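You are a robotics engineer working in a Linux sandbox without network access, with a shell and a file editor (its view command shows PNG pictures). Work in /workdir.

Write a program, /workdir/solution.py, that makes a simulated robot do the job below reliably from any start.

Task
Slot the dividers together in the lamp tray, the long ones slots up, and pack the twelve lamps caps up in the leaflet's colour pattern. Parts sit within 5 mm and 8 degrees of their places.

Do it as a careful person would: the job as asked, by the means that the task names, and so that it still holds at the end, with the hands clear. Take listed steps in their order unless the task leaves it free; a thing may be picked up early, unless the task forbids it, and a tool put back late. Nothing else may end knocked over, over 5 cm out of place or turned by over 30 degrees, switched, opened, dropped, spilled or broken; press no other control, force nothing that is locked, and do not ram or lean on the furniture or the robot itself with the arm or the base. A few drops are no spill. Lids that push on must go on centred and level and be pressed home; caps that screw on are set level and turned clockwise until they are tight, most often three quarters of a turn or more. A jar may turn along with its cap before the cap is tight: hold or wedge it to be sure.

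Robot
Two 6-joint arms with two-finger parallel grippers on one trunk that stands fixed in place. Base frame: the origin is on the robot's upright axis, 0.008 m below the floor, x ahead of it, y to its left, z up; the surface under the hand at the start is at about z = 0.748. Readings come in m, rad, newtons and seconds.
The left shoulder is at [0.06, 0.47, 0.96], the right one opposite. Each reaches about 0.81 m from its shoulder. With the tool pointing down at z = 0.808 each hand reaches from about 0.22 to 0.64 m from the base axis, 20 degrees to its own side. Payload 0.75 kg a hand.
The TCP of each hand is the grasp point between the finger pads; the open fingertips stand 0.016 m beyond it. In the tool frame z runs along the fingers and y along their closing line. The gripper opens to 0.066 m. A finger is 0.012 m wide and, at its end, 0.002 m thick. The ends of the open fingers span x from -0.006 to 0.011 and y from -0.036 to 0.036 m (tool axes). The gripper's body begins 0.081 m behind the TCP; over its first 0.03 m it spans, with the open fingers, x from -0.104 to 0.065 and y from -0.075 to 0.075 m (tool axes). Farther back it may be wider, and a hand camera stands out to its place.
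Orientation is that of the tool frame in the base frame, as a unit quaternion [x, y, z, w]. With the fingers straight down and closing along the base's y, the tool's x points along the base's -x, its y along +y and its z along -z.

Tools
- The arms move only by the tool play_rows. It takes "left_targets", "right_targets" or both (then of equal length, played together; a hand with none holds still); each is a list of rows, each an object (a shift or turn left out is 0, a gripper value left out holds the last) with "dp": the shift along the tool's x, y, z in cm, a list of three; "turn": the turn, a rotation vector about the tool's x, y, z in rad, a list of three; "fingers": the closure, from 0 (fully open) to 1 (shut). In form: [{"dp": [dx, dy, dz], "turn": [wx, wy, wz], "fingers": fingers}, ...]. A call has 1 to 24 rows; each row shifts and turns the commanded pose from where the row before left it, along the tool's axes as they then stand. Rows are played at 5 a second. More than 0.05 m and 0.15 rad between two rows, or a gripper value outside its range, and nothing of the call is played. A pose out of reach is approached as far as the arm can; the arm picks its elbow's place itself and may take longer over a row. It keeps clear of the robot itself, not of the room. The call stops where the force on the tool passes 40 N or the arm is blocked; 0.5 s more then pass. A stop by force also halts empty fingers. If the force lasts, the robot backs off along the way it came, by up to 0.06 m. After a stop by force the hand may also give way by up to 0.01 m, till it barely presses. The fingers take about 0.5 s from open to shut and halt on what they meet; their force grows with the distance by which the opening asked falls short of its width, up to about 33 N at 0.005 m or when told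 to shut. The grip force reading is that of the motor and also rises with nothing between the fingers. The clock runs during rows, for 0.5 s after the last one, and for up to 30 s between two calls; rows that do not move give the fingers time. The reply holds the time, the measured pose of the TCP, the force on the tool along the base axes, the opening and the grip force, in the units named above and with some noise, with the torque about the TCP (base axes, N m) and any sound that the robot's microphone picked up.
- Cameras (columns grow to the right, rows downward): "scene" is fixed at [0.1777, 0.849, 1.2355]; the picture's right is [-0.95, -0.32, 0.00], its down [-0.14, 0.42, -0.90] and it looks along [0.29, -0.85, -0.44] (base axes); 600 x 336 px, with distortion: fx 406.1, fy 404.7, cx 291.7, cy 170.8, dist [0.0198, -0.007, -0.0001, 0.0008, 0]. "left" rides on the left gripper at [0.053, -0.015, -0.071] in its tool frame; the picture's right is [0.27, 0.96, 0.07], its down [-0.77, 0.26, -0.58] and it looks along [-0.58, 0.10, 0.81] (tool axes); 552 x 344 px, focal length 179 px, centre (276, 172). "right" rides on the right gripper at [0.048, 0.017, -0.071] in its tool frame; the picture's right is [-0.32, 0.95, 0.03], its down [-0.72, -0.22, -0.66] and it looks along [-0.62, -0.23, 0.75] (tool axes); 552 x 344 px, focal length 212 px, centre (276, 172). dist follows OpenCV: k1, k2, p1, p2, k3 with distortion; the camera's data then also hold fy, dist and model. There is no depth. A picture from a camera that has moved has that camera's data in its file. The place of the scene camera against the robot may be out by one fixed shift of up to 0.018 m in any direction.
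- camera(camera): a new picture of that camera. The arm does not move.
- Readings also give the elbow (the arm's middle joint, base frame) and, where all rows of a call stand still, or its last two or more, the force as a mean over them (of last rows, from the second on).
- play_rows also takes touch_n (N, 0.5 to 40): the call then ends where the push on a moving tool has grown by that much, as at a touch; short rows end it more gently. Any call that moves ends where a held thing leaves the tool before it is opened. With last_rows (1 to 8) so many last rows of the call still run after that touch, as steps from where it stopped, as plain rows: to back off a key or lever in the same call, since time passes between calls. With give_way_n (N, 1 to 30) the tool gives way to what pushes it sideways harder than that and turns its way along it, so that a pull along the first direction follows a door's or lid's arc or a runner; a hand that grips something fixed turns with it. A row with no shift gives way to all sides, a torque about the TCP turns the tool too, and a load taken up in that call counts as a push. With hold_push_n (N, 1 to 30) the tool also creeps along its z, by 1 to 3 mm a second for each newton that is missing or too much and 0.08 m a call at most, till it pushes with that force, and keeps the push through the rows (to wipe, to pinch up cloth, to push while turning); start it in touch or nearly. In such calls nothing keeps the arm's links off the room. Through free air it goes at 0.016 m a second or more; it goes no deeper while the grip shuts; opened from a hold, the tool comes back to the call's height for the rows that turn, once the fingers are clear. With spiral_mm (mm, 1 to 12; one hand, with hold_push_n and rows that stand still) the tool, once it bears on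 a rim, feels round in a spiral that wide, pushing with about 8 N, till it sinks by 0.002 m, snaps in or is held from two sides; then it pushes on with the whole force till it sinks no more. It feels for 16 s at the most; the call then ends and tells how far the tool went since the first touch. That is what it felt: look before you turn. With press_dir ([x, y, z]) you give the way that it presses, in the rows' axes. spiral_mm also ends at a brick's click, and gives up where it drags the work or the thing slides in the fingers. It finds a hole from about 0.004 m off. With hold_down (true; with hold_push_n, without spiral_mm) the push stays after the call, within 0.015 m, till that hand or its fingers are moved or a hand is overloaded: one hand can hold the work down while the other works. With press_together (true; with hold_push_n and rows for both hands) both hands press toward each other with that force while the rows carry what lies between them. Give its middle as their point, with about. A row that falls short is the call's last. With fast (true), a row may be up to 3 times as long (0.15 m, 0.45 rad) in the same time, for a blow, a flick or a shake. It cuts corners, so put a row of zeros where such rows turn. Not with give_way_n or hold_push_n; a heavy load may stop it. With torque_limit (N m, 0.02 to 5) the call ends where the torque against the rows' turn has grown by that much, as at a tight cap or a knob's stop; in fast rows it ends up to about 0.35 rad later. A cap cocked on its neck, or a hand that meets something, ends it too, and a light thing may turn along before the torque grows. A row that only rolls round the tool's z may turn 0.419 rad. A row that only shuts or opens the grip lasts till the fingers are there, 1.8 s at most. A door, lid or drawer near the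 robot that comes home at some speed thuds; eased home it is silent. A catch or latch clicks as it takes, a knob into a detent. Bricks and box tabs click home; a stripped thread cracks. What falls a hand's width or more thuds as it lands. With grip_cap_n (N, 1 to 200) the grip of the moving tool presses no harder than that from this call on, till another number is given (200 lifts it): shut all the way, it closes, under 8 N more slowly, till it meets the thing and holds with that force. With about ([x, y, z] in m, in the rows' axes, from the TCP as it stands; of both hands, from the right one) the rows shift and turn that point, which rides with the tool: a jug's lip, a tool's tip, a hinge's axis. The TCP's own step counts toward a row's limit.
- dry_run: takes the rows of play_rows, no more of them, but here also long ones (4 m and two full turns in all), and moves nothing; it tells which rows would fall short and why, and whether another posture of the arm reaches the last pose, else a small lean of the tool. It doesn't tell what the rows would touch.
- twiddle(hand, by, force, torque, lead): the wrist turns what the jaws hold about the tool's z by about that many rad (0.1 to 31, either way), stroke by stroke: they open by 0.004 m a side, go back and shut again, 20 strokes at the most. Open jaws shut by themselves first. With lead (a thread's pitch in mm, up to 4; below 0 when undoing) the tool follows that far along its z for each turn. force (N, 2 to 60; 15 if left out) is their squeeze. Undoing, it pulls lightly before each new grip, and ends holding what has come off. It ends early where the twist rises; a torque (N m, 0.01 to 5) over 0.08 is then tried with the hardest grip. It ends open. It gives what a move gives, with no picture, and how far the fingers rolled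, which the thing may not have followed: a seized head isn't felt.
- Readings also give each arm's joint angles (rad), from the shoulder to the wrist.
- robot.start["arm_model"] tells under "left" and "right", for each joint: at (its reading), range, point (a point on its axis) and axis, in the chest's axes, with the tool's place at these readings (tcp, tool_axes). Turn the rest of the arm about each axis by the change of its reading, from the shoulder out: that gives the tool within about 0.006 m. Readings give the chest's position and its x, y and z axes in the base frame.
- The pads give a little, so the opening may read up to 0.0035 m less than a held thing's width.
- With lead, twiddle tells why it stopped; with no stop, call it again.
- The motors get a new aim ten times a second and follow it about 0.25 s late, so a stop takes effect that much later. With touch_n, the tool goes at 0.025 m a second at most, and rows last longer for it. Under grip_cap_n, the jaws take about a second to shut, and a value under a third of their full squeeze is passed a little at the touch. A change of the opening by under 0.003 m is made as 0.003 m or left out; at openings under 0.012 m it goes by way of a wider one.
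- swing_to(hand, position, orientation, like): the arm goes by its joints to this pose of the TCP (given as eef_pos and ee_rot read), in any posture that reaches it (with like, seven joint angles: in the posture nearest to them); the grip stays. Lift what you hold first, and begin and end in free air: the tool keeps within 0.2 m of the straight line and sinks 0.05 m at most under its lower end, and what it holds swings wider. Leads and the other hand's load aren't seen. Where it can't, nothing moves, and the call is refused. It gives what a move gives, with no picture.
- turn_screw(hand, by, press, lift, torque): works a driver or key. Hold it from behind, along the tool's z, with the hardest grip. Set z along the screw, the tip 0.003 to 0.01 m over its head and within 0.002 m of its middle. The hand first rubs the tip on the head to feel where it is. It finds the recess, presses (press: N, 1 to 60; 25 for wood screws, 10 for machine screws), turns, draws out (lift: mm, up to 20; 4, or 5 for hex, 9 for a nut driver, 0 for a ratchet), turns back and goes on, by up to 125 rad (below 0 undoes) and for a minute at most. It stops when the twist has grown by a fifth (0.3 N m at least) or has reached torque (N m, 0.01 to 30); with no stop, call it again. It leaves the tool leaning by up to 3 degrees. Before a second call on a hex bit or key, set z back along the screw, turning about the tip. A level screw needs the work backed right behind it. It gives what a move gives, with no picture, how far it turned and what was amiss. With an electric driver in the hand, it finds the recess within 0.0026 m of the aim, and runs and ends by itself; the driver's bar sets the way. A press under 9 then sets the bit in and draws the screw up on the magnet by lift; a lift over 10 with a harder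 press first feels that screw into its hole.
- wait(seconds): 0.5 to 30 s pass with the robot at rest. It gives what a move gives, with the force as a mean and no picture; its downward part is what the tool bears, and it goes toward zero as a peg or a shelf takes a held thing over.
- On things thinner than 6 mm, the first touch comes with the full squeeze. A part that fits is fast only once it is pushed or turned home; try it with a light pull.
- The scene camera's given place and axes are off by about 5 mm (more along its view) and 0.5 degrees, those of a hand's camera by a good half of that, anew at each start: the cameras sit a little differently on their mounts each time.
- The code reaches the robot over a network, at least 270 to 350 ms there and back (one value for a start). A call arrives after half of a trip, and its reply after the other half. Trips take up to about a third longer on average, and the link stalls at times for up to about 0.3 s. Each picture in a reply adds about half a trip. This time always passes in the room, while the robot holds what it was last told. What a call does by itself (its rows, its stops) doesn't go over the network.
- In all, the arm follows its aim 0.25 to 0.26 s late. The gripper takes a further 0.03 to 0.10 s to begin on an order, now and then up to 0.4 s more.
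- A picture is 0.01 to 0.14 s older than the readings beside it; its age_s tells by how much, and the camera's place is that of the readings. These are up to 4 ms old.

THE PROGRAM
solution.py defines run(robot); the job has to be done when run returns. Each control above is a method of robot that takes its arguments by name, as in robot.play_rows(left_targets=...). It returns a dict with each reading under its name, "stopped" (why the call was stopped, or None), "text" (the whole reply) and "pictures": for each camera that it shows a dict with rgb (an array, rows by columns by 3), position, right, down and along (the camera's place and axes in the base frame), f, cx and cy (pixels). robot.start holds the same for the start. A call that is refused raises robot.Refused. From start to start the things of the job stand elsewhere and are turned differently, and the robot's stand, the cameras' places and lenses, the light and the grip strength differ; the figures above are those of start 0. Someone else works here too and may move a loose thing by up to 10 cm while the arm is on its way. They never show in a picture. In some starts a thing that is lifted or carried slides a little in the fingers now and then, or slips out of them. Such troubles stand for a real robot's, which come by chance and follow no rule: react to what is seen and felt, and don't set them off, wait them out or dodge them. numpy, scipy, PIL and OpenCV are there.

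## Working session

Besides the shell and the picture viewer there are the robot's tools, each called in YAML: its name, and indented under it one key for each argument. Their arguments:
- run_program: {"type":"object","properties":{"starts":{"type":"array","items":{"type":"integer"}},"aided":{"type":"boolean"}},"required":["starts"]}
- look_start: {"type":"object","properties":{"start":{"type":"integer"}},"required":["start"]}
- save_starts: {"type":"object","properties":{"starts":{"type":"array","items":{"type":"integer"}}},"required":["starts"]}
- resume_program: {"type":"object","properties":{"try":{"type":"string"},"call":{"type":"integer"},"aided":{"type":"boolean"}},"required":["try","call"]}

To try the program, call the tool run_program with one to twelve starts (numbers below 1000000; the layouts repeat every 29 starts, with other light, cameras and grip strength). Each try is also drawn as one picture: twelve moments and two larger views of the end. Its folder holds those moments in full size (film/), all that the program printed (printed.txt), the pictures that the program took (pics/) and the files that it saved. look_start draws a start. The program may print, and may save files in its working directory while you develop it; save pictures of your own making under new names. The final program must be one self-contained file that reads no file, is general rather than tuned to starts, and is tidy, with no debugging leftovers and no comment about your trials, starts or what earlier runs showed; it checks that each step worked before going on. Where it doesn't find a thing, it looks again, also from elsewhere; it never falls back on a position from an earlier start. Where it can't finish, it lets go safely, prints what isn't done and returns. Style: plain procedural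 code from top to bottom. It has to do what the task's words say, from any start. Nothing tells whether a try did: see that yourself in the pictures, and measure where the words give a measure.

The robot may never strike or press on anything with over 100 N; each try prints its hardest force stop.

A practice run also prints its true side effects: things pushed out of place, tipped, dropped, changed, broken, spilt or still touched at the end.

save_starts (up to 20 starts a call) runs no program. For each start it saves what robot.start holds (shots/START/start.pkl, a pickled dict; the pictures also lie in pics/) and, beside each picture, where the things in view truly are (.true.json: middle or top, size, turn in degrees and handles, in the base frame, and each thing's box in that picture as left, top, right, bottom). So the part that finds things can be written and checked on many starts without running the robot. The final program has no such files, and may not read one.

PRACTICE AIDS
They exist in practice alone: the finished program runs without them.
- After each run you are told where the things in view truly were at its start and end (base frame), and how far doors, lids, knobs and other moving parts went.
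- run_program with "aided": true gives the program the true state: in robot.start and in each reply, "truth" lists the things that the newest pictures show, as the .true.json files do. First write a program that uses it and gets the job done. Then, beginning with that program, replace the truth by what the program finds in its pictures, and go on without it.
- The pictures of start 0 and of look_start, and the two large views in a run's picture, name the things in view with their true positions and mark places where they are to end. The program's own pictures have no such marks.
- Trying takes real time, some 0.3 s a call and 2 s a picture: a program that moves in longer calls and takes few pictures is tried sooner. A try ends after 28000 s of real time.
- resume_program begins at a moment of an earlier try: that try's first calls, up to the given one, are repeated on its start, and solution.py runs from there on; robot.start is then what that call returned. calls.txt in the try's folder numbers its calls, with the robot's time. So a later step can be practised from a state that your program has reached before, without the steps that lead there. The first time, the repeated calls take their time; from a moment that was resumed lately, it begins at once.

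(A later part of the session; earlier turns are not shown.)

```bash
cd /workdir/dev; cat src/50_room.py src/55_motion.py src/60_find.py
```

```text
# ---------------------------------------------------------------- clearance

ROOMY = 30 * MM  # More clearance than this isn't measured.


def shell_points(low, high, spacing):
    """Points on the surface of a box."""
    grid = np.array(list(product(*(np.linspace(a, b, 2 + int((b - a) / spacing)) for a, b in zip(low, high)))))
    return np.unique(grid[((grid == low) | (grid == high)).any(1)], axis=0)


def finger_points():
    points = []
    for z in MM * np.r_[17:-24:-4, -28:-81:-8]:
        low, high, thickness = (np.interp(-z, -FINGER_SECTIONS[:, 0], column) for column in FINGER_SECTIONS.T[1:])
        points.append(np.insert(shell_points([low, 0], [high, thickness], 12 * MM), 2, z, axis=1))
    return np.vstack(points)


FINGER_POINTS = finger_points()
BODY_POINTS = np.vstack([shell_points(low, high, 16 * MM) for low, high in HAND_BOXES])
SURFACES = {kind: np.vstack([shell_points(low, high, 10 * MM) for low, high in BOXES[kind]]) for kind in BOXES}
SURFACES["lamp"] = rings(np.vstack([LAMP_BODY, LAMP_CAP]), 12)
LAMP_DISCS = MM * np.array([[[-22, 0], [22, 56]], [[-16.5, 56], [16.5, 78]], [[-13, 78], [13, 103]]])


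def hand_points(opening):
    finger = FINGER_POINTS + opening / 2 * Y
    return np.vstack([BODY_POINTS, finger, finger * [1, -1, 1]])


def surface_points(job, kind, pose):
    return apply(pose, SURFACES[kind] * job.state[SCALE])


def moving_points(job, hand):
    """The hand as it is now and what it holds, in the tool frame."""
    load = held_by(job, hand)
    points = hand_points(job.reading[hand + "_opening"])
    return points if load is None else np.vstack([points, surface_points(job, load.kind, load.local)])


def solid(boxes, pose, owner=None):
    """An obstacle made of boxes, or of discs where they are given as radius and height."""
    low, high = boxes[:, 0].min(0)[[0, -2, -1]], boxes[:, 1].max(0)[[0, -2, -1]]
    corners = apply(pose, np.array(list(product(*zip(low, high)))))
    return SimpleNamespace(boxes=boxes, back=inverse(pose), owner=owner,
                           low=corners.min(0) - ROOMY, high=corners.max(0) + ROOMY)


def part_solid(job, kind, pose, owner=None):
    return solid(BOXES.get(kind, LAMP_DISCS) * job.state[SCALE], pose, owner)


def hand_solid(tool, opening):
    fingers = []
    for z in MM * np.r_[9:-33:-8, -80]:
        low, high, thickness = (np.interp(min(-z, 55 * MM), -FINGER_SECTIONS[:, 0], column)
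                                for column in FINGER_SECTIONS.T[1:])
        front = fingers[-1][0][2] if fingers else FINGER_SECTIONS[0, 0]
        fingers.append([[low, -opening / 2 - thickness, z], [high, opening / 2 + thickness, front]])
    return solid(np.vstack([HAND_BOXES, fingers]), tool)


def arm_solids(job, hand):
    frames = true_frames(job, hand, read_joints(job, hand))
    forearm = np.array([[[-0.04, -0.04, -0.03], [0.04, 0.04, FOREARM + 0.03]]])
    return [hand_solid(frames[-1], job.reading[hand + "_opening"]), solid(forearm, frames[2])]


def room_of(job, without=()):
    """The obstacles on the table, and the table."""
    table = solid(np.array([[[0, -1.5, -0.5], [1.5, 1.5, 0]]]), carrier_pose(job, "table"))
    return [table] + job.fixtures + [part_solid(job, thing.kind, pose_of(job, thing), thing) for thing in present(job)
                                     if not any(thing is other for other in without)]


def distances(obstacle, points):
    local = apply(obstacle.back, points)
    if obstacle.boxes.shape[2] == 2:
        local = np.c_[norm(local[:, :2]), local[:, 2]]
    beyond = np.maximum(obstacle.boxes[:, None, 0] - local, local - obstacle.boxes[:, None, 1])
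    return (norm(np.maximum(beyond, 0)) + np.minimum(beyond.max(2), 0)).min(0)


def clearance(room, points):
    least, low, high = ROOMY, points.min(0), points.max(0)
    points = points[np.argsort(points[:, 2])]
    for obstacle in room:
        if (obstacle.low < high).all() and (obstacle.high > low).all():
            near = points[:np.searchsorted(points[:, 2], obstacle.high[2])]
            near = near[((near > obstacle.low) & (near < obstacle.high)).all(1)]
            least = distances(obstacle, near).min(initial=least)
    return least


def swept(poses, points):
    return np.vstack([apply(pose, points) for pose in poses])


def wrist_of(job, hand, tool):
    return tool[:3, 3] - WRIST_TO_TCP * tool[:3, 2] - job.shoulder[hand] - job.state[BLOCKS[hand]["base"]][:3]


def drawn_in(job, hand, tool, stretch=STRETCH):
    """The pose moved level toward the shoulder as far as the arm's length asks for."""
    wrist = wrist_of(job, hand, tool)
    excess = norm(wrist[:2]) - np.sqrt(max(stretch ** 2 - wrist[2] ** 2, 0.01))
    return shifted(tool, -max(excess, 0) * unit(wrist * [1, 1, 0]))


def lift_needed(job, tool, points):
    """How far the tool has to rise for these of its points to pass over standing lamps."""
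    return job.state[TABLE] + LAMP_HEIGHT * job.state[SCALE] + ROOMY - apply(tool, points)[:, 2].min()


def column_over(job, hand, tool, lift):
    """Poses from this one upward, as straight as the arm's length allows."""
    return [drawn_in(job, hand, shifted(tool, height * Z))
            for height in np.linspace(0, max(lift, 0), 1 + int(np.ceil(max(lift, 0) / 0.025)))]
# ---------------------------------------------------------------- moving the arms

LEVERS = np.array([0.7, 0.7, 0.45, 0.27, 0.27, 0.27])  # about how far a radian of each joint counts


class Setback(Exception):
    """A step didn't go as planned."""


def note(job, reply):
    job.reading = reply
    for hand in HANDS:
        job.read[hand] = read_pose(job, hand)


def aim_pose(job, hand, joints):
    return shifted(arm_frames(joints)[-1], job.shoulder[hand])


def exact_joints(job, hand):
    """The joint readings, freed of their noise by the steadier reading of the tool's position."""
    joints = read_joints(job, hand)
    frames = arm_frames(joints)
    tcp = frames[-1][:3, 3]
    slopes = [np.cross(frame[:3, axis], tcp - frame[:3, 3]) for frame, axis in zip(frames, (2, 1, 1, 2, 1, 2))]
    return joints + (job.read[hand][:3, 3] - job.shoulder[hand] - tcp) @ np.linalg.pinv(slopes)


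def play(job, hand, rows, **options):
    for first in range(0, len(rows), 24):
        note(job, job.robot.play_rows(**{hand + "_targets": rows[first:first + 24]}, **options))
        if job.reading["stopped"] or "out of reach" in job.reading["text"]:
            job.aim[hand] = exact_joints(job, hand)
            job.adrift.add(hand)
            raise Setback(f"the {hand} arm stopped: {job.reading['stopped'] or 'out of reach'}")


def rows_between(start, end):
    step = step_between(start, end)
    count = int(max(norm(step[:3]) / 0.049, norm(step[3:]) / 0.148)) + 1
    turn = step[3:] / count
    return [{"dp": (100 * step[:3] / count @ rigid(turn=k * turn)[:3, :3]).tolist(), "turn": turn.tolist()}
            for k in range(count)]


def lead_scale(joints):
    """The shoulder's friction grows with the arm's reach."""
    return np.r_[1, max(norm(arm_frames(joints)[4][:2, 3]), 0.2), np.ones(4)]


def follow(job, hand, path, rest=0, opening=None, free=True):
    """Moves through these motor angles. The aim runs ahead of each joint by as much as friction holds it back.

    In free air, the lag that is left at the end of the move refines that figure.
    """
    at, ways, each = exact_joints(job, hand), np.full(6, -1), np.arange(6)
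    rows = []
    for joints in path:
        moving = np.abs(joints - at) > 0.0005 / LEVERS
        ways, at = np.where(moving, joints > at, ways), np.where(moving, joints, at)
        aim = np.clip(joints + job.lead[hand][ways, each] * lead_scale(joints), JOINT_LOW - 0.08, JOINT_HIGH + 0.02)
        aim = np.where(moving, aim, job.aim[hand])
        rows += rows_between(aim_pose(job, hand, job.aim[hand]), aim_pose(job, hand, aim))
        job.aim[hand] = aim
    if opening is not None:
        rows[0]["fingers"] = 1 - opening / FULL_OPENING
    play(job, hand, rows + [{}] * rest)
    if free:
        lag = (job.aim[hand] - exact_joints(job, hand)) / lead_scale(at)
        for way, joint in zip(ways[ways >= 0], each[ways >= 0]):
            job.lead[hand][way, joint] += 0.25 * np.clip(lag[joint] - job.lead[hand][way, joint], -0.015, 0.015)


def path_through(job, hand, poses, stride):
    """Motor angles from where the arm is through these poses, about a stride apart."""
    corners = np.array([exact_joints(job, hand)] + [motor_joints(job, hand, pose) for pose in poses])
    corners[1:] = np.clip(corners[1:], JOINT_LOW, JOINT_HIGH)
    fine = np.vstack([np.linspace(a, b, 2 + int(norm((b - a) * LEVERS) / 0.05)) for a, b in zip(corners, corners[1:])])
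    tools = [arm_frames(joints)[-1] for joints in fine]
    steps = np.array([step_between(a, b) for a, b in zip(tools, tools[1:])])
    walked = np.r_[0, np.cumsum(np.maximum(norm(steps[:, :3]), 0.28 * norm(steps[:, 3:])) + 1e-9)]
    stops = np.linspace(0, walked[-1], 2 + int(walked[-1] / stride))[1:]
    return np.column_stack([np.interp(stops, walked, column) for column in fine.T])


def regain_aim(job, hand):
    """After a stop the commanded pose isn't known exactly. A swing to where the arm stands sets it anew."""
    joints = np.clip(exact_joints(job, hand), JOINT_LOW, JOINT_HIGH)
    pose = aim_pose(job, hand, joints)
    try:
        note(job, job.robot.swing_to(hand=hand, position=pose[:3, 3].tolist(),
                                     orientation=Rotation.from_matrix(pose[:3, :3]).as_quat().tolist(),
                                     like=job.reading[hand + "_joint angles"]))
    except job.robot.Refused:
        return
    job.aim[hand], job.lead[hand] = joints, LEAD.copy()
    job.adrift.discard(hand)


def travel(job, hand, goal, opening=None):
    """Takes the tool up, over everything that stands on the table, and down to a pose."""
    points = moving_points(job, hand)
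    if hand in job.adrift and lift_needed(job, tool_pose(job, hand), points) < 0:
        regain_aim(job, hand)
    room = room_of(job, [held_by(job, hand)]) + arm_solids(job, OTHER[hand])
    best = -np.inf, None
    for extra, stretch in ((0, STRETCH), (0.03, STRETCH), (0.02, 0.5), (0.07, 0.55), (0.05, 0.42)):
        up, down = (column_over(job, hand, end, lift_needed(job, end, points) + extra)
                    for end in (tool_pose(job, hand), goal))
        tops = [up[-1], drawn_in(job, hand, up[-1], stretch), drawn_in(job, hand, down[-1], stretch), down[-1]]
        corners = [np.clip(motor_joints(job, hand, top), JOINT_LOW, JOINT_HIGH) for top in tops]
        across = [true_frames(job, hand, joints)[-1] for a, b in zip(corners, corners[1:])
                  for joints in np.linspace(a, b, 1 + int(norm((b - a) * LEVERS) / 0.02))]
        margin = clearance(room, swept(across, points))
        if margin > best[0] + MM:
            best = margin, up[1:] + tops[1:3] + down[::-1]
        if margin > 20 * MM:
            break
    follow(job, hand, path_through(job, hand, best[1], 0.036), 2, opening)


def slide_to(job, hand, goal, stride=12 * MM, free=True):
    """Takes the tool straight to a pose nearby."""
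    start = tool_pose(job, hand)
    step = step_between(start, goal)
    shares = np.linspace(0, 1, 2 + int(norm(step[:3]) / (10 * MM)))[1:]
    line = [drawn_in(job, hand, nudged(start, share * step), STRETCH + 1.5 * MM) for share in shares]
    follow(job, hand, path_through(job, hand, line, stride), 1, free=free)


def settle(job, hand, goal, points, level, upward):
    """Corrects the tool's pose until these points of it are this near to where the goal has them."""
    for tries in range(8):
        error = apply(tool_pose(job, hand), points) - apply(goal, points)
        height = error[:, 2].mean()
        miss = max(norm(error[:, :2]).max() / level, abs(height) / upward)
        if miss < 1 + 0.12 * tries:
            return
        slide_to(job, hand, shifted(goal, np.clip(height, -upward / 3, upward / 3) * Z))
    raise Setback(f"the {hand} hand doesn't get to its place")


def rise(job, hand, extra=0.0):
    """Lifts the hand and what it holds above the standing lamps."""
    tool = tool_pose(job, hand)
    column = column_over(job, hand, tool, lift_needed(job, tool, moving_points(job, hand)) + extra)
    if len(column) > 1:
        follow(job, hand, path_through(job, hand, column[1:], 16 * MM), 1)


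def set_fingers(job, hand, opening):
    play(job, hand, [{"fingers": 1 - opening / FULL_OPENING}, {}])


def upright_tool(hand, position, turn=0.0):
    return rigid(position, SIDE[hand] * turn * Z) @ rigid(turn=np.pi * Y)


def park(job, hand):
    """Takes a hand out of the other's way."""
    goal = upright_tool(hand, [0.33, SIDE[hand] * 0.46, job.state[TABLE] + 0.27], -0.5)
    if norm(tool_pose(job, hand)[:3, 3] - goal[:3, 3]) > 0.05:
        travel(job, hand, goal)
# ---------------------------------------------------------------- finding things in a picture

AREA = np.array([[0.1, -0.78], [0.88, 0.78]])  # the part of the table that is searched


def from_above(view, image, height, cell):
    """An image of the view laid onto a level, rows along x and columns along y, and where it is valid."""
    xs, ys = (np.arange(low, high, cell) for low, high in AREA.T)
    points = np.stack(np.broadcast_arrays(xs[:, None], ys, height), axis=-1)
    pixels, depths = project(view, points)
    steep = norm(points - view.pose[:3, 3]) < 2.2 * (view.pose[2, 3] - height)
    valid = in_picture(view, pixels, depths) & (values_at(view.fingers, pixels, 1) == 0) & steep
    return values_at(image, pixels), np.float32(valid)


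def peaks(scores, size, least, most):
    """The indices of the highest local maxima."""
    found = np.argwhere((scores == ndimage.maximum_filter(scores, size, mode="wrap")) & (scores > least))
    return found[np.argsort(-scores[tuple(found.T)])][:most]


def unexplained(job, view, kinds, part=slice(None)):
    """A mask that leaves out the known things of these kinds and the leaflet."""
    mask = np.ones(view.grey.shape, np.uint8)
    shapes = [surface_points(job, thing.kind, pose_of(job, thing))[part] for thing in present(job, *kinds)]
    for points in shapes + ([leaflet_points(job, job.leaflet, LEAFLET_GRID)] if job.leaflet is not None else []):
        pixels, depths = project(view, points)
        if (depths > 0.03).sum() > 2:
            cv2.fillConvexPoly(mask, cv2.convexHull(np.int32(pixels[depths > 0.03])), 0)
    return np.float32(cv2.erode(mask, np.ones((5, 5))))


def colour_spots(job, view):
    """Lamp-sized patches of colour that no known lamp accounts for: colour and pixel."""
    height, cell = job.state[TABLE] + 30 * MM, 4 * MM
    tints, valid = from_above(view, view.colours * unexplained(job, view, ["lamp"])[..., None], height, cell)
    spots = []
    for colour, tint in zip(COLOURS, tints.transpose(2, 0, 1) * valid):
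        scores = cv2.GaussianBlur(tint, (0, 0), 3.5) - cv2.GaussianBlur(tint, (0, 0), 14)
        spots += [(scores[tuple(index)], colour, project(view, np.r_[AREA[0] + cell * index, height])[0])
                  for index in peaks(scores, 7, 0.15, 8)]
    return [spot[1:] for spot in sorted(spots, key=lambda spot: -spot[0])]


def lamp_likeness(job, view, colour, middles, axes):
    """A quick score for lamps with their bodies at these points: coloured there, not around it, and a pale neck."""
    across = unit(np.cross(axes, middles - view.pose[:3, 3]))
    along = unit(np.cross(middles - view.pose[:3, 3], across))
    slope = np.abs((axes * unit(middles - view.pose[:3, 3])).sum(1))[:, None]

    def pixels(*places):
        offsets = [up * axes + side * across + end * slope * along for up, side, end in places]
        return project(view, middles[:, None] + MM * job.state[SCALE] * np.stack(offsets, axis=1))[0]

    tint = np.ascontiguousarray(view.colours[..., COLOURS.index(colour)])
    pale = np.clip(view.grey / 90 - 0.5, 0, 1) * (1 - view.colours.max(2))
    body = pixels(*product((-20, 0, 20), (-18, 18), (0,)), (-24, 0, -17))
    around = pixels(*product((-20, 0, 20), (-28, 28), (0,)), (-34, 0, -24), (50, 0, 0), (65, 0, 0))
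    neck = pixels((34, -14, 0), (34, 14, 0), (40, -11, -6), (40, 11, -6), (40, 0, -12))
    return values_at(tint, body).mean(1) - 0.7 * values_at(tint, around).mean(1) + 0.4 * values_at(pale, neck).mean(1)


def lamp_trials(job, view, lamp, pixel):
    """Trials of a lamp at a spot of colour: standing, and then lying or leaning."""
    scale, table, number = job.state[SCALE], job.state[TABLE], 1500
    in_tray = not job.tray.lost and over_tray(job, on_level(view, pixel, table + 55 * MM))
    for standing in (True, False)[:1 + (lamp.sightings > 2)]:
        axes = np.tile(Z, (number, 1))
        heights = np.full((number, 1), (29 * MM + in_tray * TRAY_INSIDE[2]) * scale)
        if not standing:
            raised = job.random.random((number, 1)) < (0.9 if in_tray else 0.25)
            axes = unit(job.random.normal(size=(number, 3)) * np.where(raised, 1, [1, 1, 0]))
            heights = (LAMP_RADIUS + raised * job.random.uniform(0, 0.075, (number, 1))) * scale
        middles = on_level(view, pixel, table + heights) + job.random.normal(size=(number, 3)) * [0.012, 0.012, 0]
        scores = lamp_likeness(job, view, lamp.colour, middles, axes)
        for best in np.argsort(-scores)[:1 if standing else 4]:
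            if scores[best] > (0.3 if in_tray else 0.55):
                pose = rigid(middles[best] - 29 * MM * scale * axes[best],
                             unit(np.cross(Z, axes[best])) * np.arccos(axes[best, 2]))
                spread = sliding(0, 0) if standing else adjoint(rigid(29 * MM * Z)) @ sliding(0.01, 0, 0.01, 0.25)
                yield trial(job, view, lamp, pose, "tray" if in_tray else "table", spread, sighted=True)


def rim_guesses(job, view, kind, mask):
    """Poses of the tray or of a standing divider whose top edges lie on thin bright lines."""
    scale, cell, angles = job.state[SCALE], 2.5 * MM, np.arange(0, 180, 3)
    foot = job.state[TABLE] + (0 if kind == "tray" else 4 * MM)
    height = foot + scale * (TRAY[2] if kind == "tray" else DIVIDER_HEIGHT)
    image, valid = from_above(view, np.dstack([np.log(view.grey + 10), mask]), height, cell)
    image[..., 1] = cv2.erode(valid, np.ones((5, 5))) * (image[..., 1] > 0.5)
    rows, columns = valid.shape
    side = int(np.hypot(rows, columns))
    scores = []
    for angle in angles:
        turn = cv2.getRotationMatrix2D((columns / 2, rows / 2), 90 - int(angle), 1)
        turn[:, 2] += (side - columns) / 2, (side - rows) / 2
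        light, usable = cv2.split(cv2.blur(cv2.warpAffine(image, turn, (side, side)), (5, 1)))
        steps = [np.clip((light - np.roll(light, shift, 0)) / 0.25, -1, 1) for shift in (-2, 2)]
        ridge = np.maximum(np.minimum(*steps), 0) * usable
        if kind == "tray":
            half, width = np.int32(np.round((TRAY[:2] - 3 * MM) * scale / cell))
            ends = [np.clip((light - np.roll(light, shift, 1)) / 0.25, -1, 1) for shift in (-4, 4)]
            sides = cv2.dilate(cv2.blur(sum(steps) * usable, (2 * half - 9, 1)), np.ones((7, 1)))
            ends = cv2.dilate(cv2.blur(sum(ends) * usable, (1, 2 * width - 9)), np.ones((1, 9)))
            score = sum(np.roll(sides, a * width, 0) + np.roll(ends, a * half, 1) for a in (-1, 1)) / 8
            score = cv2.blur(score, (5, 5))
        else:
            half = round(HALF_LENGTH[kind] * scale / cell)
            ridge = cv2.GaussianBlur(cv2.dilate(ridge, np.ones((3, 1))), (1, 3), 0)
            beyond = cv2.blur(ridge, (9, 1))
            score = cv2.blur(ridge, (2 * half + 1, 1)) - 0.3 * sum(np.roll(beyond, a * (half + 7), 1) for a in (-1, 1))
        scores.append(cv2.warpAffine(score, turn, (columns, rows), flags=cv2.WARP_INVERSE_MAP | cv2.INTER_LINEAR))
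    return [rigid(np.r_[AREA[0] + cell * index[1:], foot], np.radians(angles[index[0]]) * Z)
            for index in peaks(np.array(scores), (7, 13, 13), 0.4 if kind == "tray" else 0.5, 4)]


def shows_whole(job, view, kind, pose):
    """Whether enough of a cardboard part's top shows to tell its length."""
    points = surface_points(job, kind, pose)[SURFACES[kind][:, 2] == SURFACES[kind][:, 2].max()]
    shown = unhidden(job, view, points + 3 * MM * Z)
    return shown.mean() > 0.7 and (kind == "tray" or shown[[0, -1]].all())


def missing(job, *kinds):
    return [thing for thing in job.things if thing.lost and (not kinds or thing.kind in kinds)]


def discover(job, view):
    """Seeks the lost things in a view: where they last were, and then anywhere."""
    for thing in missing(job):
        if thing.sightings > 2 and thing.carrier not in HANDS:
            rate(job, view, thing)
            taken = any(norm(middle_of(job, other) - middle_of(job, thing)) < 0.02 for other in present(job, thing.kind))
            if thing.shown >= PLAIN and thing.support >= 0.7 and not taken:
                thing.lost, thing.misses = False, 0
    for colour, pixel in colour_spots(job, view) if missing(job, "lamp") else ():
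        lamps = [lamp for lamp in missing(job, "lamp") if lamp.colour == colour or lamp.sightings <= 2]
        if lamps and values_at(unexplained(job, view, ["lamp"], slice(96)), pixel[None])[0] > 0.5:
            lamp = max(lamps, key=lambda lamp: lamp.sightings)
            lamp.colour = colour
            adopt(job, view, lamp_trials(job, view, lamp, pixel), 0.75)
    for kind in BOXES:
        if missing(job, kind) and (kind == "tray" or not job.tray.lost):
            spread = sliding(0, 0.05) if kind == "tray" else sliding(0, 0.03, 3 * MM, 0.02)
            for pose in rim_guesses(job, view, kind, unexplained(job, view, ["tray"])):
                clear = all(np.abs(apply(inverse(pose), pose_of(job, other)[:3, 3])[:2] / [0.1, 0.02]).max() > 1
                            for other in present(job, "long", "short") if other.carrier == "table")
                if missing(job, kind) and clear and shows_whole(job, view, kind, pose):
                    adopt(job, view, [trial(job, view, missing(job, kind)[0], pose, "table", spread, True)], 0.72)
```

```bash
cd /workdir/dev; cat src/70_plan.py; cat x_exp.py x_survey.py x_log.py
```

```text
# ---------------------------------------------------------------- choosing the next move

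AMPLE, SCANT = 9 * MM, 2 * MM  # a margin that needs no bettering, and the least that will do
TURNS = {kind: [rigid(turn=2 * np.pi * k / ways * Z) for k in range(ways)]
         for kind, ways in (("lamp", 24), ("long", 2), ("short", 2))}
WIDE = {"lamp": 48 * MM, "long": 28 * MM, "short": 28 * MM}  # openings for taking hold
AJAR = {"lamp": 38 * MM, "long": 14 * MM, "short": 14 * MM}  # openings for letting go


def grip_at(point, tilt):
    """The tool's pose on a thing that it holds from above at a point, closing along y and leaning about y."""
    return rigid(point, (np.pi + np.radians(tilt)) * Y) @ rigid(-PAD)


def grips_on(job, kind):
    """The grips on a lamp's cap or a divider's top edge, the best first."""
    scale = job.state[SCALE]
    if kind == "lamp":
        return [grip_at(88 * MM * scale * Z, tilt) for tilt in sorted(range(-72, 73, 8), key=abs)]
    places = {"long": (20, 32, 68, 84), "short": (0, 10, 44, 56, 66)}[kind]
    choices = product({side * x for x in places for side in (-1, 1)}, range(-60, 61, 10))
    return [grip_at([x * MM * scale, 0, DIVIDER_HEIGHT * scale - 8 * MM], tilt)
            for x, tilt in sorted(choices, key=lambda choice: abs(choice[0]) / 2 + abs(choice[1]))]


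def seats_of(job):
    """The places in the tray, in the order of the steps."""
    places = [("long", None, 0, y, 0) for y in (-0.5, 0.5)] + [("short", None, x, 0, np.pi / 2) for x in (-1, 0, 1)]
    places += [("lamp", job.pattern[row][column], column - 1.5, 1 - row, 0) for row in range(3) for column in range(4)]
    tray, scale = pose_of(job, job.tray), job.state[SCALE]
    return [SimpleNamespace(index=index, kind=kind, colour=colour,
                            pose=tray @ rigid(scale * np.r_[x * PITCH, y * PITCH, TRAY_INSIDE[2]], yaw * Z))
            for index, (kind, colour, x, y, yaw) in enumerate(places)]


def misfit(job, thing, seat):
    """How far a thing is from a seat: sideways, upward, and in angle."""
    change = inverse(seat.pose) @ pose_of(job, thing)
    level = change[2, 2] if thing.kind == "lamp" else min(change[2, 2], abs(change[0, 0]))
    return norm(change[:2, 3]), change[2, 3], np.arccos(np.clip(level, -1, 1))


def occupant(job, seat):
    """The thing that sits as it should in this seat, if any."""
    return next((thing for thing in present(job, seat.kind) if thing.colour == seat.colour and thing.carrier == "tray"
                 and (np.abs(misfit(job, thing, seat)) < (4.5 * MM, 3 * MM, 0.11)).all()), None)


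def loose_things(job, *kinds):
    seated = [occupant(job, seat) for seat in seats_of(job)]
    return [thing for thing in present(job, *kinds) if not any(thing is other for other in seated)]


def over_tray(job, point):
    return (np.abs(apply(inverse(pose_of(job, job.tray)), point)[:2]) < TRAY[:2] * job.state[SCALE]).all()


def entry_lift(job, pose):
    """From how high a thing at this pose is lowered straight, or how high it is lifted straight."""
    return DIVIDER_HEIGHT * job.state[SCALE] + 8 * MM if over_tray(job, pose[:3, 3]) else 30 * MM


def strain(job, hand, tool):
    """How awkward a pose is for the arm."""
    joints = motor_joints(job, hand, tool)
    return (20 * max(norm(wrist_of(job, hand, tool)) - 0.54, 0) + 0.5 * abs(joints[3]) + 0.15 * abs(joints[5])
            + 4 * max(0.3 - joint_margin(np.r_[0, 0, 1, joints[3:]]), 0))


def hold_sweep(job, hand, kind, pose, tool, opening):
    """The points that hand and thing pass on their way up from a hold, leaving out the thing's straight part."""
    load = surface_points(job, kind, inverse(tool) @ pose)
    column = column_over(job, hand, tool, lift_needed(job, tool, load))
    aside = [above for above in column if norm(above[:2, 3] - tool[:2, 3]) > MM]
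    return np.vstack([swept(column, hand_points(opening))] + [apply(above, load) for above in aside])


def best_hold(job, hand, kind, pose, grip, room, opening):
    """The tool pose for a grip on a thing at this pose, and its margin of clearance and reach."""
    entry = entry_lift(job, pose) * Z
    choices = []
    for turn in TURNS[kind]:
        tool = pose @ turn @ grip
        wrist = wrist_of(job, hand, tool)
        reserve = STRETCH - max(norm(wrist), norm(wrist + entry))
        if reserve > 0 and tool[2, 2] < 0 and reaches(job, hand, tool) and reaches(job, hand, shifted(tool, entry)):
            choices.append((strain(job, hand, tool), reserve / 2, tool))
    best = -np.inf, None
    for _, reserve, tool in sorted(choices, key=lambda choice: choice[0]):
        if reserve > best[0] and best[0] < AMPLE:
            margin = min(reserve, AMPLE, clearance(room, hold_sweep(job, hand, kind, pose, tool, opening)))
            best = max(best, (margin, tool), key=lambda hold: hold[0])
    return best


def access(job, kind, pose, room, opening):
    """The margin with which any hand gets at a thing in this pose."""
    best = -np.inf
    for grip, hand in product(grips_on(job, kind), HANDS):
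        best = max(best, best_hold(job, hand, kind, pose, grip, room, opening)[0])
        if best >= AMPLE:
            break
    return best


def plan_carry(job, kind, start, goal, room, hands=HANDS):
    """The best way for one hand to take a thing from start to goal, or None."""
    best = None
    for grip, hand in product(grips_on(job, kind), hands):
        least = best.margin + 0.5 * MM if best else SCANT
        if least > AMPLE:
            break
        if all(any(norm(wrist_of(job, hand, pose @ turn @ grip)) < STRETCH for turn in TURNS[kind])
               for pose in (start, goal)):
            margin, put = best_hold(job, hand, kind, goal, grip, room, AJAR[kind])
            if margin >= least:
                taking, take = best_hold(job, hand, kind, start, grip, room, WIDE[kind])
                if taking >= least:
                    best = SimpleNamespace(margin=min(margin, taking), hand=hand, take=take, put=put, swap=None,
                                           last_hand=hand, goal=goal)
    return best


def swap_pose(job, holds):
    """Where in the air two hands can both have these grips on a thing, or None."""
    best = np.inf, None
    for x, yaw, pitch in product((0.3, 0.38), np.radians(range(0, 360, 30)), (0, -0.4, 0.4)):
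        pose = rigid([x, 0, job.state[TABLE] + 0.2], yaw * Z) @ rigid(turn=pitch * Y)
        tools = [(hand, pose @ grip @ rigid(-back * Z)) for back in (0, 0.06) for hand, grip in holds.items()]
        if all(norm(wrist_of(job, hand, tool)) < STRETCH - 0.015 and reaches(job, hand, tool) for hand, tool in tools):
            wrists = {hand: apply(tool, -WRIST_TO_TCP * Z) for hand, tool in tools}
            cost = sum(strain(job, hand, tool) for hand, tool in tools) + 2 * abs(pitch)
            if wrists["left"][1] - wrists["right"][1] > 0.15 and cost < best[0]:
                best = cost, pose
    return best[1]


def plan_swap(job, kind, start, goal, room):
    """A way to take a divider from start to goal by passing it from hand to hand, or None."""
    grips = grips_on(job, kind)
    pairs = []
    for hand in HANDS:
        takes, puts = ([(rank, *hold) for rank, grip in enumerate(grips)
                        if (hold := best_hold(job, who, kind, pose, grip, room, opening))[0] >= SCANT]
                       for who, pose, opening in ((hand, start, WIDE[kind]), (OTHER[hand], goal, AJAR[kind])))
        pairs += [(-min(take[1], put[1]), take[0] + 2 * put[0], hand, take[2], put[2])
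                  for take, put in product(takes, puts)]
    for (shortfall, _, hand, take, put), turn in product(sorted(pairs, key=lambda pair: pair[:2]), TURNS[kind]):
        first, second = inverse(start) @ take, turn @ inverse(goal) @ put
        if norm(apply(first, -0.12 * Z) - apply(second, -0.12 * Z)) > 0.14 and clearance(
                [hand_solid(first, WIDE[kind])], apply(second, hand_points(WIDE[kind]))) > 20 * MM:
            pose = swap_pose(job, {hand: first, OTHER[hand]: second})
            if pose is not None:
                return SimpleNamespace(margin=-shortfall, hand=hand, take=take, put=put, swap=(pose, second),
                                       last_hand=OTHER[hand], goal=goal)
    return None


def plan_move(job, thing, goal, room):
    start = pose_of(job, thing)
    move = plan_carry(job, thing.kind, start, goal, room)
    if thing.kind != "lamp" and (move is None or move.margin < AMPLE / 2):
        move = max(filter(None, (move, plan_swap(job, thing.kind, start, goal, room))),
                   key=lambda way: way.margin, default=None)
    if move:
        move.thing, move.seat = thing, None
    return move


def remoteness(job, pose, pick=min):
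    return pick(norm(pose[:2, 3] - shoulder_pose(job, hand)[:2, 3]) for hand in HANDS)


def free_spots(job, room):
    """Places on the table with room for a lamp, first those that both hands reach best."""
    grid = np.array(list(product(np.arange(0.22, 0.66, 0.015), np.arange(-0.51, 0.52, 0.015))))
    grid = grid[[cv2.pointPolygonTest(job.ground, tuple(1000 * point), True) > 0 for point in grid]]
    points = np.insert(grid, 2, job.state[TABLE] + 20 * MM, axis=1)
    gaps = np.min([distances(obstacle, points) for obstacle in room[1:]], axis=0) - LAMP_RADIUS * job.state[SCALE]
    poses = [(rigid(point - 20 * MM * Z), gap) for point, gap in zip(points, gaps)
             if gap > 18 * MM and not over_tray(job, point)]
    spots = []
    for pose, _ in sorted(poses, key=lambda spot: remoteness(job, spot[0], max) - 2 * min(spot[1], 35 * MM)):
        if all(norm(pose[:3, 3] - spot[:3, 3]) > 0.04 for spot in spots):
            spots.append(pose)
    return spots[:40]


def plan_aside(job, lamp, fits, depth=2):
    """A move of a lamp to a free spot that fits, or of another lamp that is in the way of that."""
    start, room = pose_of(job, lamp), room_of(job, [lamp])
    spots = (spot for spot in free_spots(job, room) if
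             (norm(spot[:3, 3] - start[:3, 3]) > 0.03 or start[2, 2] < 0.9) and fits(spot))
    if access(job, "lamp", start, room, WIDE["lamp"]) >= SCANT:
        return next(filter(None, (plan_move(job, lamp, spot, room) for spot in spots)), None)
    return next(filter(None, (plan_clearing(job, lamp, spot, depth) for spot in islice(spots, 3))), None)


def plan_clearing(job, thing, goal, depth=3):
    """A move of a lamp that stands in the way of taking this thing to a goal."""
    lamps = [lamp for lamp in loose_things(job, "lamp") if lamp is not thing]
    wish = plan_move(job, thing, goal, room_of(job, lamps + [thing])) if depth else None
    if wish is None:
        return None
    way = np.vstack([hold_sweep(job, wish.hand, thing.kind, pose_of(job, thing), wish.take, WIDE[thing.kind]),
                     hold_sweep(job, wish.last_hand, thing.kind, goal, wish.put, AJAR[thing.kind])])

    def is_clear(pose):
        return clearance([part_solid(job, "lamp", pose)], way) >= wish.margin

    lamps.sort(key=lambda lamp: remoteness(job, pose_of(job, lamp)))
    return next(filter(None, (plan_aside(job, lamp, is_clear, depth - 1) for lamp in lamps
                              if not is_clear(pose_of(job, lamp)))), None)


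def plan_lamp(job, cells):
    """The next move toward filling these cells. No cell is filled that would shut off another cell or a lamp."""
    lamps = sorted(loose_things(job, "lamp"), key=lambda lamp: -remoteness(job, pose_of(job, lamp)))
    bare = room_of(job, lamps)
    targets = [(cell, cell.pose, AJAR["lamp"]) for cell in cells]
    targets += [(lamp, pose_of(job, lamp), WIDE["lamp"]) for lamp in lamps]
    ghosts = [part_solid(job, "lamp", cell.pose, cell) for cell in cells]
    at_risk = [(target, pose, opening, access(job, "lamp", pose, bare, opening)) for target, pose, opening in targets
               if access(job, "lamp", pose, bare + [ghost for ghost in ghosts if ghost.owner is not target],
                         opening) < 0.7 * AMPLE]
    options = []
    for ghost in sorted(ghosts, key=lambda ghost: -remoteness(job, ghost.owner.pose)):
        cell = ghost.owner
        shut = [target for target, pose, opening, margin in at_risk if target is not cell and margin >= SCANT
                and access(job, "lamp", pose, bare + [ghost], opening) < max(0.7 * margin, SCANT)]
        options.append((cell, shut))
        for lamp in lamps:
            if lamp.colour == cell.colour and all(target is lamp for target in shut):
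                move = plan_move(job, lamp, cell.pose, room_of(job, [lamp]))
                if move:
                    move.seat = cell.index
                    return move
    for lamp in lamps:
        if any(target is lamp for _, shut in options for target in shut):
            move = plan_aside(job, lamp, lambda spot: access(job, "lamp", spot, bare + ghosts, WIDE["lamp"]) >= AMPLE)
            if move:
                return move
    for (cell, shut), lamp in product(sorted(options, key=lambda option: len(option[1])), lamps):
        if lamp.colour == cell.colour:
            room = room_of(job, [lamp])
            move = plan_move(job, lamp, cell.pose, room) if shut else None
            if move:
                move.seat = cell.index
            move = (move or plan_clearing(job, lamp, cell.pose)
                    or plan_aside(job, lamp, lambda spot: plan_carry(job, "lamp", spot, cell.pose, bare)))
            if move:
                return move
    return None


def plan_divider(job, seats):
    """The next move toward seating a divider: the most remote seat first, with the divider that goes best."""
    dividers = sorted(loose_things(job, seats[0].kind), key=lambda thing: remoteness(job, pose_of(job, thing)))
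    seats = sorted(seats, key=lambda seat: -remoteness(job, seat.pose))
    for seat, divider in product(seats, dividers):
        move = plan_move(job, divider, seat.pose, room_of(job, [divider]))
        if move:
            move.seat = seat.index
            return move
    return next(filter(None, (plan_clearing(job, divider, seat.pose) for seat, divider in product(seats, dividers))),
                None)


def plan_next(job):
    empty = [seat for seat in seats_of(job) if occupant(job, seat) is None]
    empty = [seat for seat in empty if seat.kind == empty[0].kind]
    return (plan_lamp if empty[0].kind == "lamp" else plan_divider)(job, empty)
def kind_of(n): return 'tray' if 'tray' in n else 'lamp' if 'lamp' in n else n.split()[0]
def grip_spread(thing, shift, turn):
    return adjoint(inverse(thing.local) @ rigid(PAD)) @ np.diag([shift, 0.15 * shift, shift, 0.15 * turn, turn, 0.15 * turn])
def look(job, hand, thing=None):
    r = job.robot.camera(camera=hand); view = new_view(job, hand, r['pictures'][hand])
    for t in present(job):
        if t.carrier in HANDS: loosen(job, t.block, grip_spread(t, 1.5 * MM, 0.03))
    if job.tray: loosen(job, job.tray.block, sliding(0.5 * MM, 0.004))
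    track(job, view)
    dbg('  look', hand, 'sup %.2f' % np.mean([t.support for t in job.things if t.shown > 10]), 'shake', job.state[BLOCKS[hand]['shake']] * 1e3)
    if thing:
        P = pose_of(job, thing); c = apply(P, Z * job.state[SCALE] * (LAMP_HEIGHT if thing.kind == 'lamp' else DIVIDER_HEIGHT) / 2)
        T = min(r['truth'], key=lambda t: norm(np.array(t['centre']) - c) + (kind_of(t['name']) != thing.kind))
        G = inverse(tool_pose(job, hand)) @ P
        dbg('      %s sup %.2f n %d' % (thing.kind, thing.support, thing.shown), 'est', c * 1e3, 'tilt %.1f yaw %.1f' % (np.degrees(np.arccos(min(1, P[2, 2]))), np.degrees(np.arctan2(P[1, 0], P[0, 0]))),
            'true-est', (T['centre'] - c) * 1e3, T['tilt'], T['yaw'], 'pad', apply(inverse(G), PAD) * 1e3, 'ang %.1f' % np.degrees(np.arctan2(G[0, 2], -G[2, 2])))
def state(job, hand): return 'F', np.array(job.reading[hand + '_contact_force']), 'open %.1f' % (job.reading[hand + '_opening'] * 1e3), job.reading[hand + '_finger_force']
def carry(job, move):
    hand, thing = move.hand, move.thing; kind = thing.kind
    dbg('MOVE', kind, hand, move.seat, 'margin %.1f' % (move.margin * 1e3), 'tilt %.0f' % np.degrees(np.arccos(min(1, -move.put[2, 2]))))
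    park(job, OTHER[hand])
    grip = inverse(pose_of(job, thing)) @ move.take
    travel(job, hand, column_over(job, hand, move.take, lift_needed(job, move.take, hand_points(WIDE[kind])))[-1], WIDE[kind]); look(job, hand, thing)
    slide_to(job, hand, shifted(pose_of(job, thing) @ grip, 0.03 * Z)); settle(job, hand, shifted(pose_of(job, thing) @ grip, 0.03 * Z), PAD[None], 3 * MM, 8 * MM)
    slide_to(job, hand, pose_of(job, thing) @ grip); look(job, hand, thing); settle(job, hand, pose_of(job, thing) @ grip, PAD[None], 1.2 * MM, 2 * MM)
    set_fingers(job, hand, 0); dbg('  shut', *state(job, hand))
    rest_on(job, thing, hand, np.eye(6) * 1e-4); loosen(job, thing.block, np.diag([1e-3] * 3 + [0.02] * 3)); look(job, hand, thing)
    rise(job, hand); dbg('  risen', *state(job, hand)); look(job, hand, thing)
    def put():
        goal = move.goal if move.seat is None else seats_of(job)[move.seat].pose
        return min((goal @ turn @ inverse(thing.local) for turn in TURNS[kind]), key=lambda T: norm(step_between(T, move.put)[3:]))
    travel(job, hand, column_over(job, hand, put(), lift_needed(job, put(), moving_points(job, hand)))[-1]); look(job, hand, thing)
    entry = entry_lift(job, move.goal) * Z
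    slide_to(job, hand, shifted(put(), entry)); look(job, hand, thing)
    pts = apply(thing.local, np.array([[-1, 0, 0], [1, 0, 0]]) * HALF_LENGTH.get(kind, 0))
    settle(job, hand, shifted(put(), entry), pts, 1.0 * MM, 3 * MM)
    for h in (0.03, 0.012, 0.0):
        slide_to(job, hand, shifted(put(), h * Z), 7 * MM, free=False); dbg('  down', h, (apply(shifted(put(), h * Z), pts) - apply(tool_pose(job, hand), pts)).mean(0) * 1e3, *state(job, hand)); look(job, hand, thing)
    rest_on(job, thing, 'table' if move.seat is None else 'tray', sliding(1.5 * MM, 0.02, 1.5 * MM, 0.02)); set_fingers(job, hand, AJAR[kind]); look(job, hand, thing)
    rise(job, hand); look(job, hand, thing)
    if move.seat is not None: dbg('  MISFIT', np.array(misfit(job, thing, seats_of(job)[move.seat])) * 1e3, 'tray', job.tray.local[:3, 3] * 1e3)
def run(robot):
    job = new_job(robot); T = robot.start['truth']
    job.state[TABLE] = min(t['foot_top_z'][0] for t in T); job.state[SCALE] = sc = max(t['size'][0] for t in T) / .221; job.doubt[1, 1] = 1e-7
    for t in T:
        th = new_thing(job, kind_of(t['name']), t['name'].split()[0] if kind_of(t['name']) == 'lamp' else None, rigid([*t['centre'][:2], t['foot_top_z'][0]], np.radians(t['yaw']) * Z))
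        enrol(job, th, sliding(.001, .01) if th.kind in ('lamp', 'tray') else sliding(.001, .01, .001, .01))
        if th.kind == 'tray':
            job.tray = th
            if th.local[0, 1] < 0: th.local = th.local @ rigid(turn=np.pi * Z)
    job.pattern = [[dict(zip('RYB', COLOURS))[c] for c in r] for r in ('BRYB', 'YBRY', 'RYBR')]
    job.ground = cv2.convexHull(np.float32([1000 * t.local[:2, 3] for t in job.things]))
    for hand in HANDS:
        track(job, new_view(job, hand, robot.start['pictures'][hand]))
    for hand in HANDS:
        for p, a in (([.33, .25], -.4), ([.35, .35], .3), ([.4, .4], -1.3), ([.33, .46], -.5)):
            travel(job, hand, upright_tool(hand, [p[0], SIDE[hand] * p[1], job.state[TABLE] + .26], a), 4 * MM); look(job, hand)
    for _ in range(9):
        move = plan_next(job)
        if move.swap: break
        carry(job, move)
SIGHT = 0.25
SURVEY = (  # point looked at, heading, angle from straight down, distance
    (0.36, 0.28, 0.0, 0.2, 0.42), (0.42, 0.12, -0.45, 0.35, 0.42), (0.66, 0.08, -0.2, 0.75, 0.48),
    (0.62, 0.40, 0.1, 0.45, 0.42), (0.40, 0.50, 1.0, 0.25, 0.40), (0.46, 0.16, -1.3, 0.5, 0.38), (0.34, 0.32, -2.4, 0.3, 0.32))
def viewing_pose(job, hand, point, heading, slant, distance):
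    tool = rigid(turn=heading * Z) @ rigid(turn=(np.pi + SIGHT - slant) * Y)
    sight = apply(tool, np.array([-np.sin(SIGHT), 0, np.cos(SIGHT)]))
    return shifted(tool, point - distance * sight - apply(tool, job.mount[hand][:3, 3]))
def run(robot):
    job = new_job(robot)
    for hand in HANDS:
        park(job, OTHER[hand])
        for x, y, a, s, d in SURVEY:
            T = viewing_pose(job, hand, np.array([x, SIDE[hand] * y, job.state[TABLE]]), SIDE[hand] * a, s, d)
            dbg(T[:3, 3] * 1e3, norm(wrist_of(job, hand, T)), motor_joints(job, hand, T))
            travel(job, hand, drawn_in(job, hand, T, 0.58), 4 * MM); robot.camera(camera=hand)
import pickle as _pickle, time as _time, traceback as _tb, copy as _copy
np.set_printoptions(suppress=True, linewidth=200, precision=1)
_LOG = []; _OUT = open('out.txt', 'w'); _JOB = []
def dbg(*a):
    print('[%d %.0f]' % (len(_LOG) - 1, _JOB[0].reading['time'] if _JOB else 0), *a, file=_OUT, flush=True)
class _Log:
    def __init__(s, robot): s.r = robot; s.start = robot.start; s.Refused = robot.Refused; _LOG.append(('start', {}, robot.start))
    def __getattr__(s, n):
        def f(**k):
            t = _time.time(); r = getattr(s.r, n)(**k); r['wall'] = _time.time() - t
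            if n == 'camera': r['job'] = _pickle.dumps({a: b for a, b in vars(_JOB[0]).items() if a not in ('robot', 'views')})
            _LOG.append((n, k, r))
            if r.get('stopped') or any('sound' in key or 'heard' in key for key in r): dbg('   !!', r['stopped'], [(key, r[key]) for key in r if 'sound' in key or 'heard' in key])
            return r
        return f
_new_job = new_job
def new_job(robot):
    _JOB.append(_new_job(robot)); return _JOB[0]
_settle = settle
def settle(job, hand, goal, points, level, upward):
    n = len(_LOG); e0 = (apply(goal, points) - apply(tool_pose(job, hand), points)).mean(0) * 1e3
    r = _settle(job, hand, goal, points, level, upward)
    dbg('   settle', len(_LOG) - n, e0, '->', (apply(goal, points) - apply(tool_pose(job, hand), points)).mean(0) * 1e3, r); return r
_run = run
def run(robot):
    t = _time.time()
    try: _run(_Log(robot))
    except Exception: dbg(_tb.format_exc()); raise
    finally:
        dbg('wall %.0f, in calls %.0f' % (_time.time() - t, sum(r.get('wall', 0) for _, _, r in _LOG))); _pickle.dump(_LOG, open('log.pkl', 'wb'))
```

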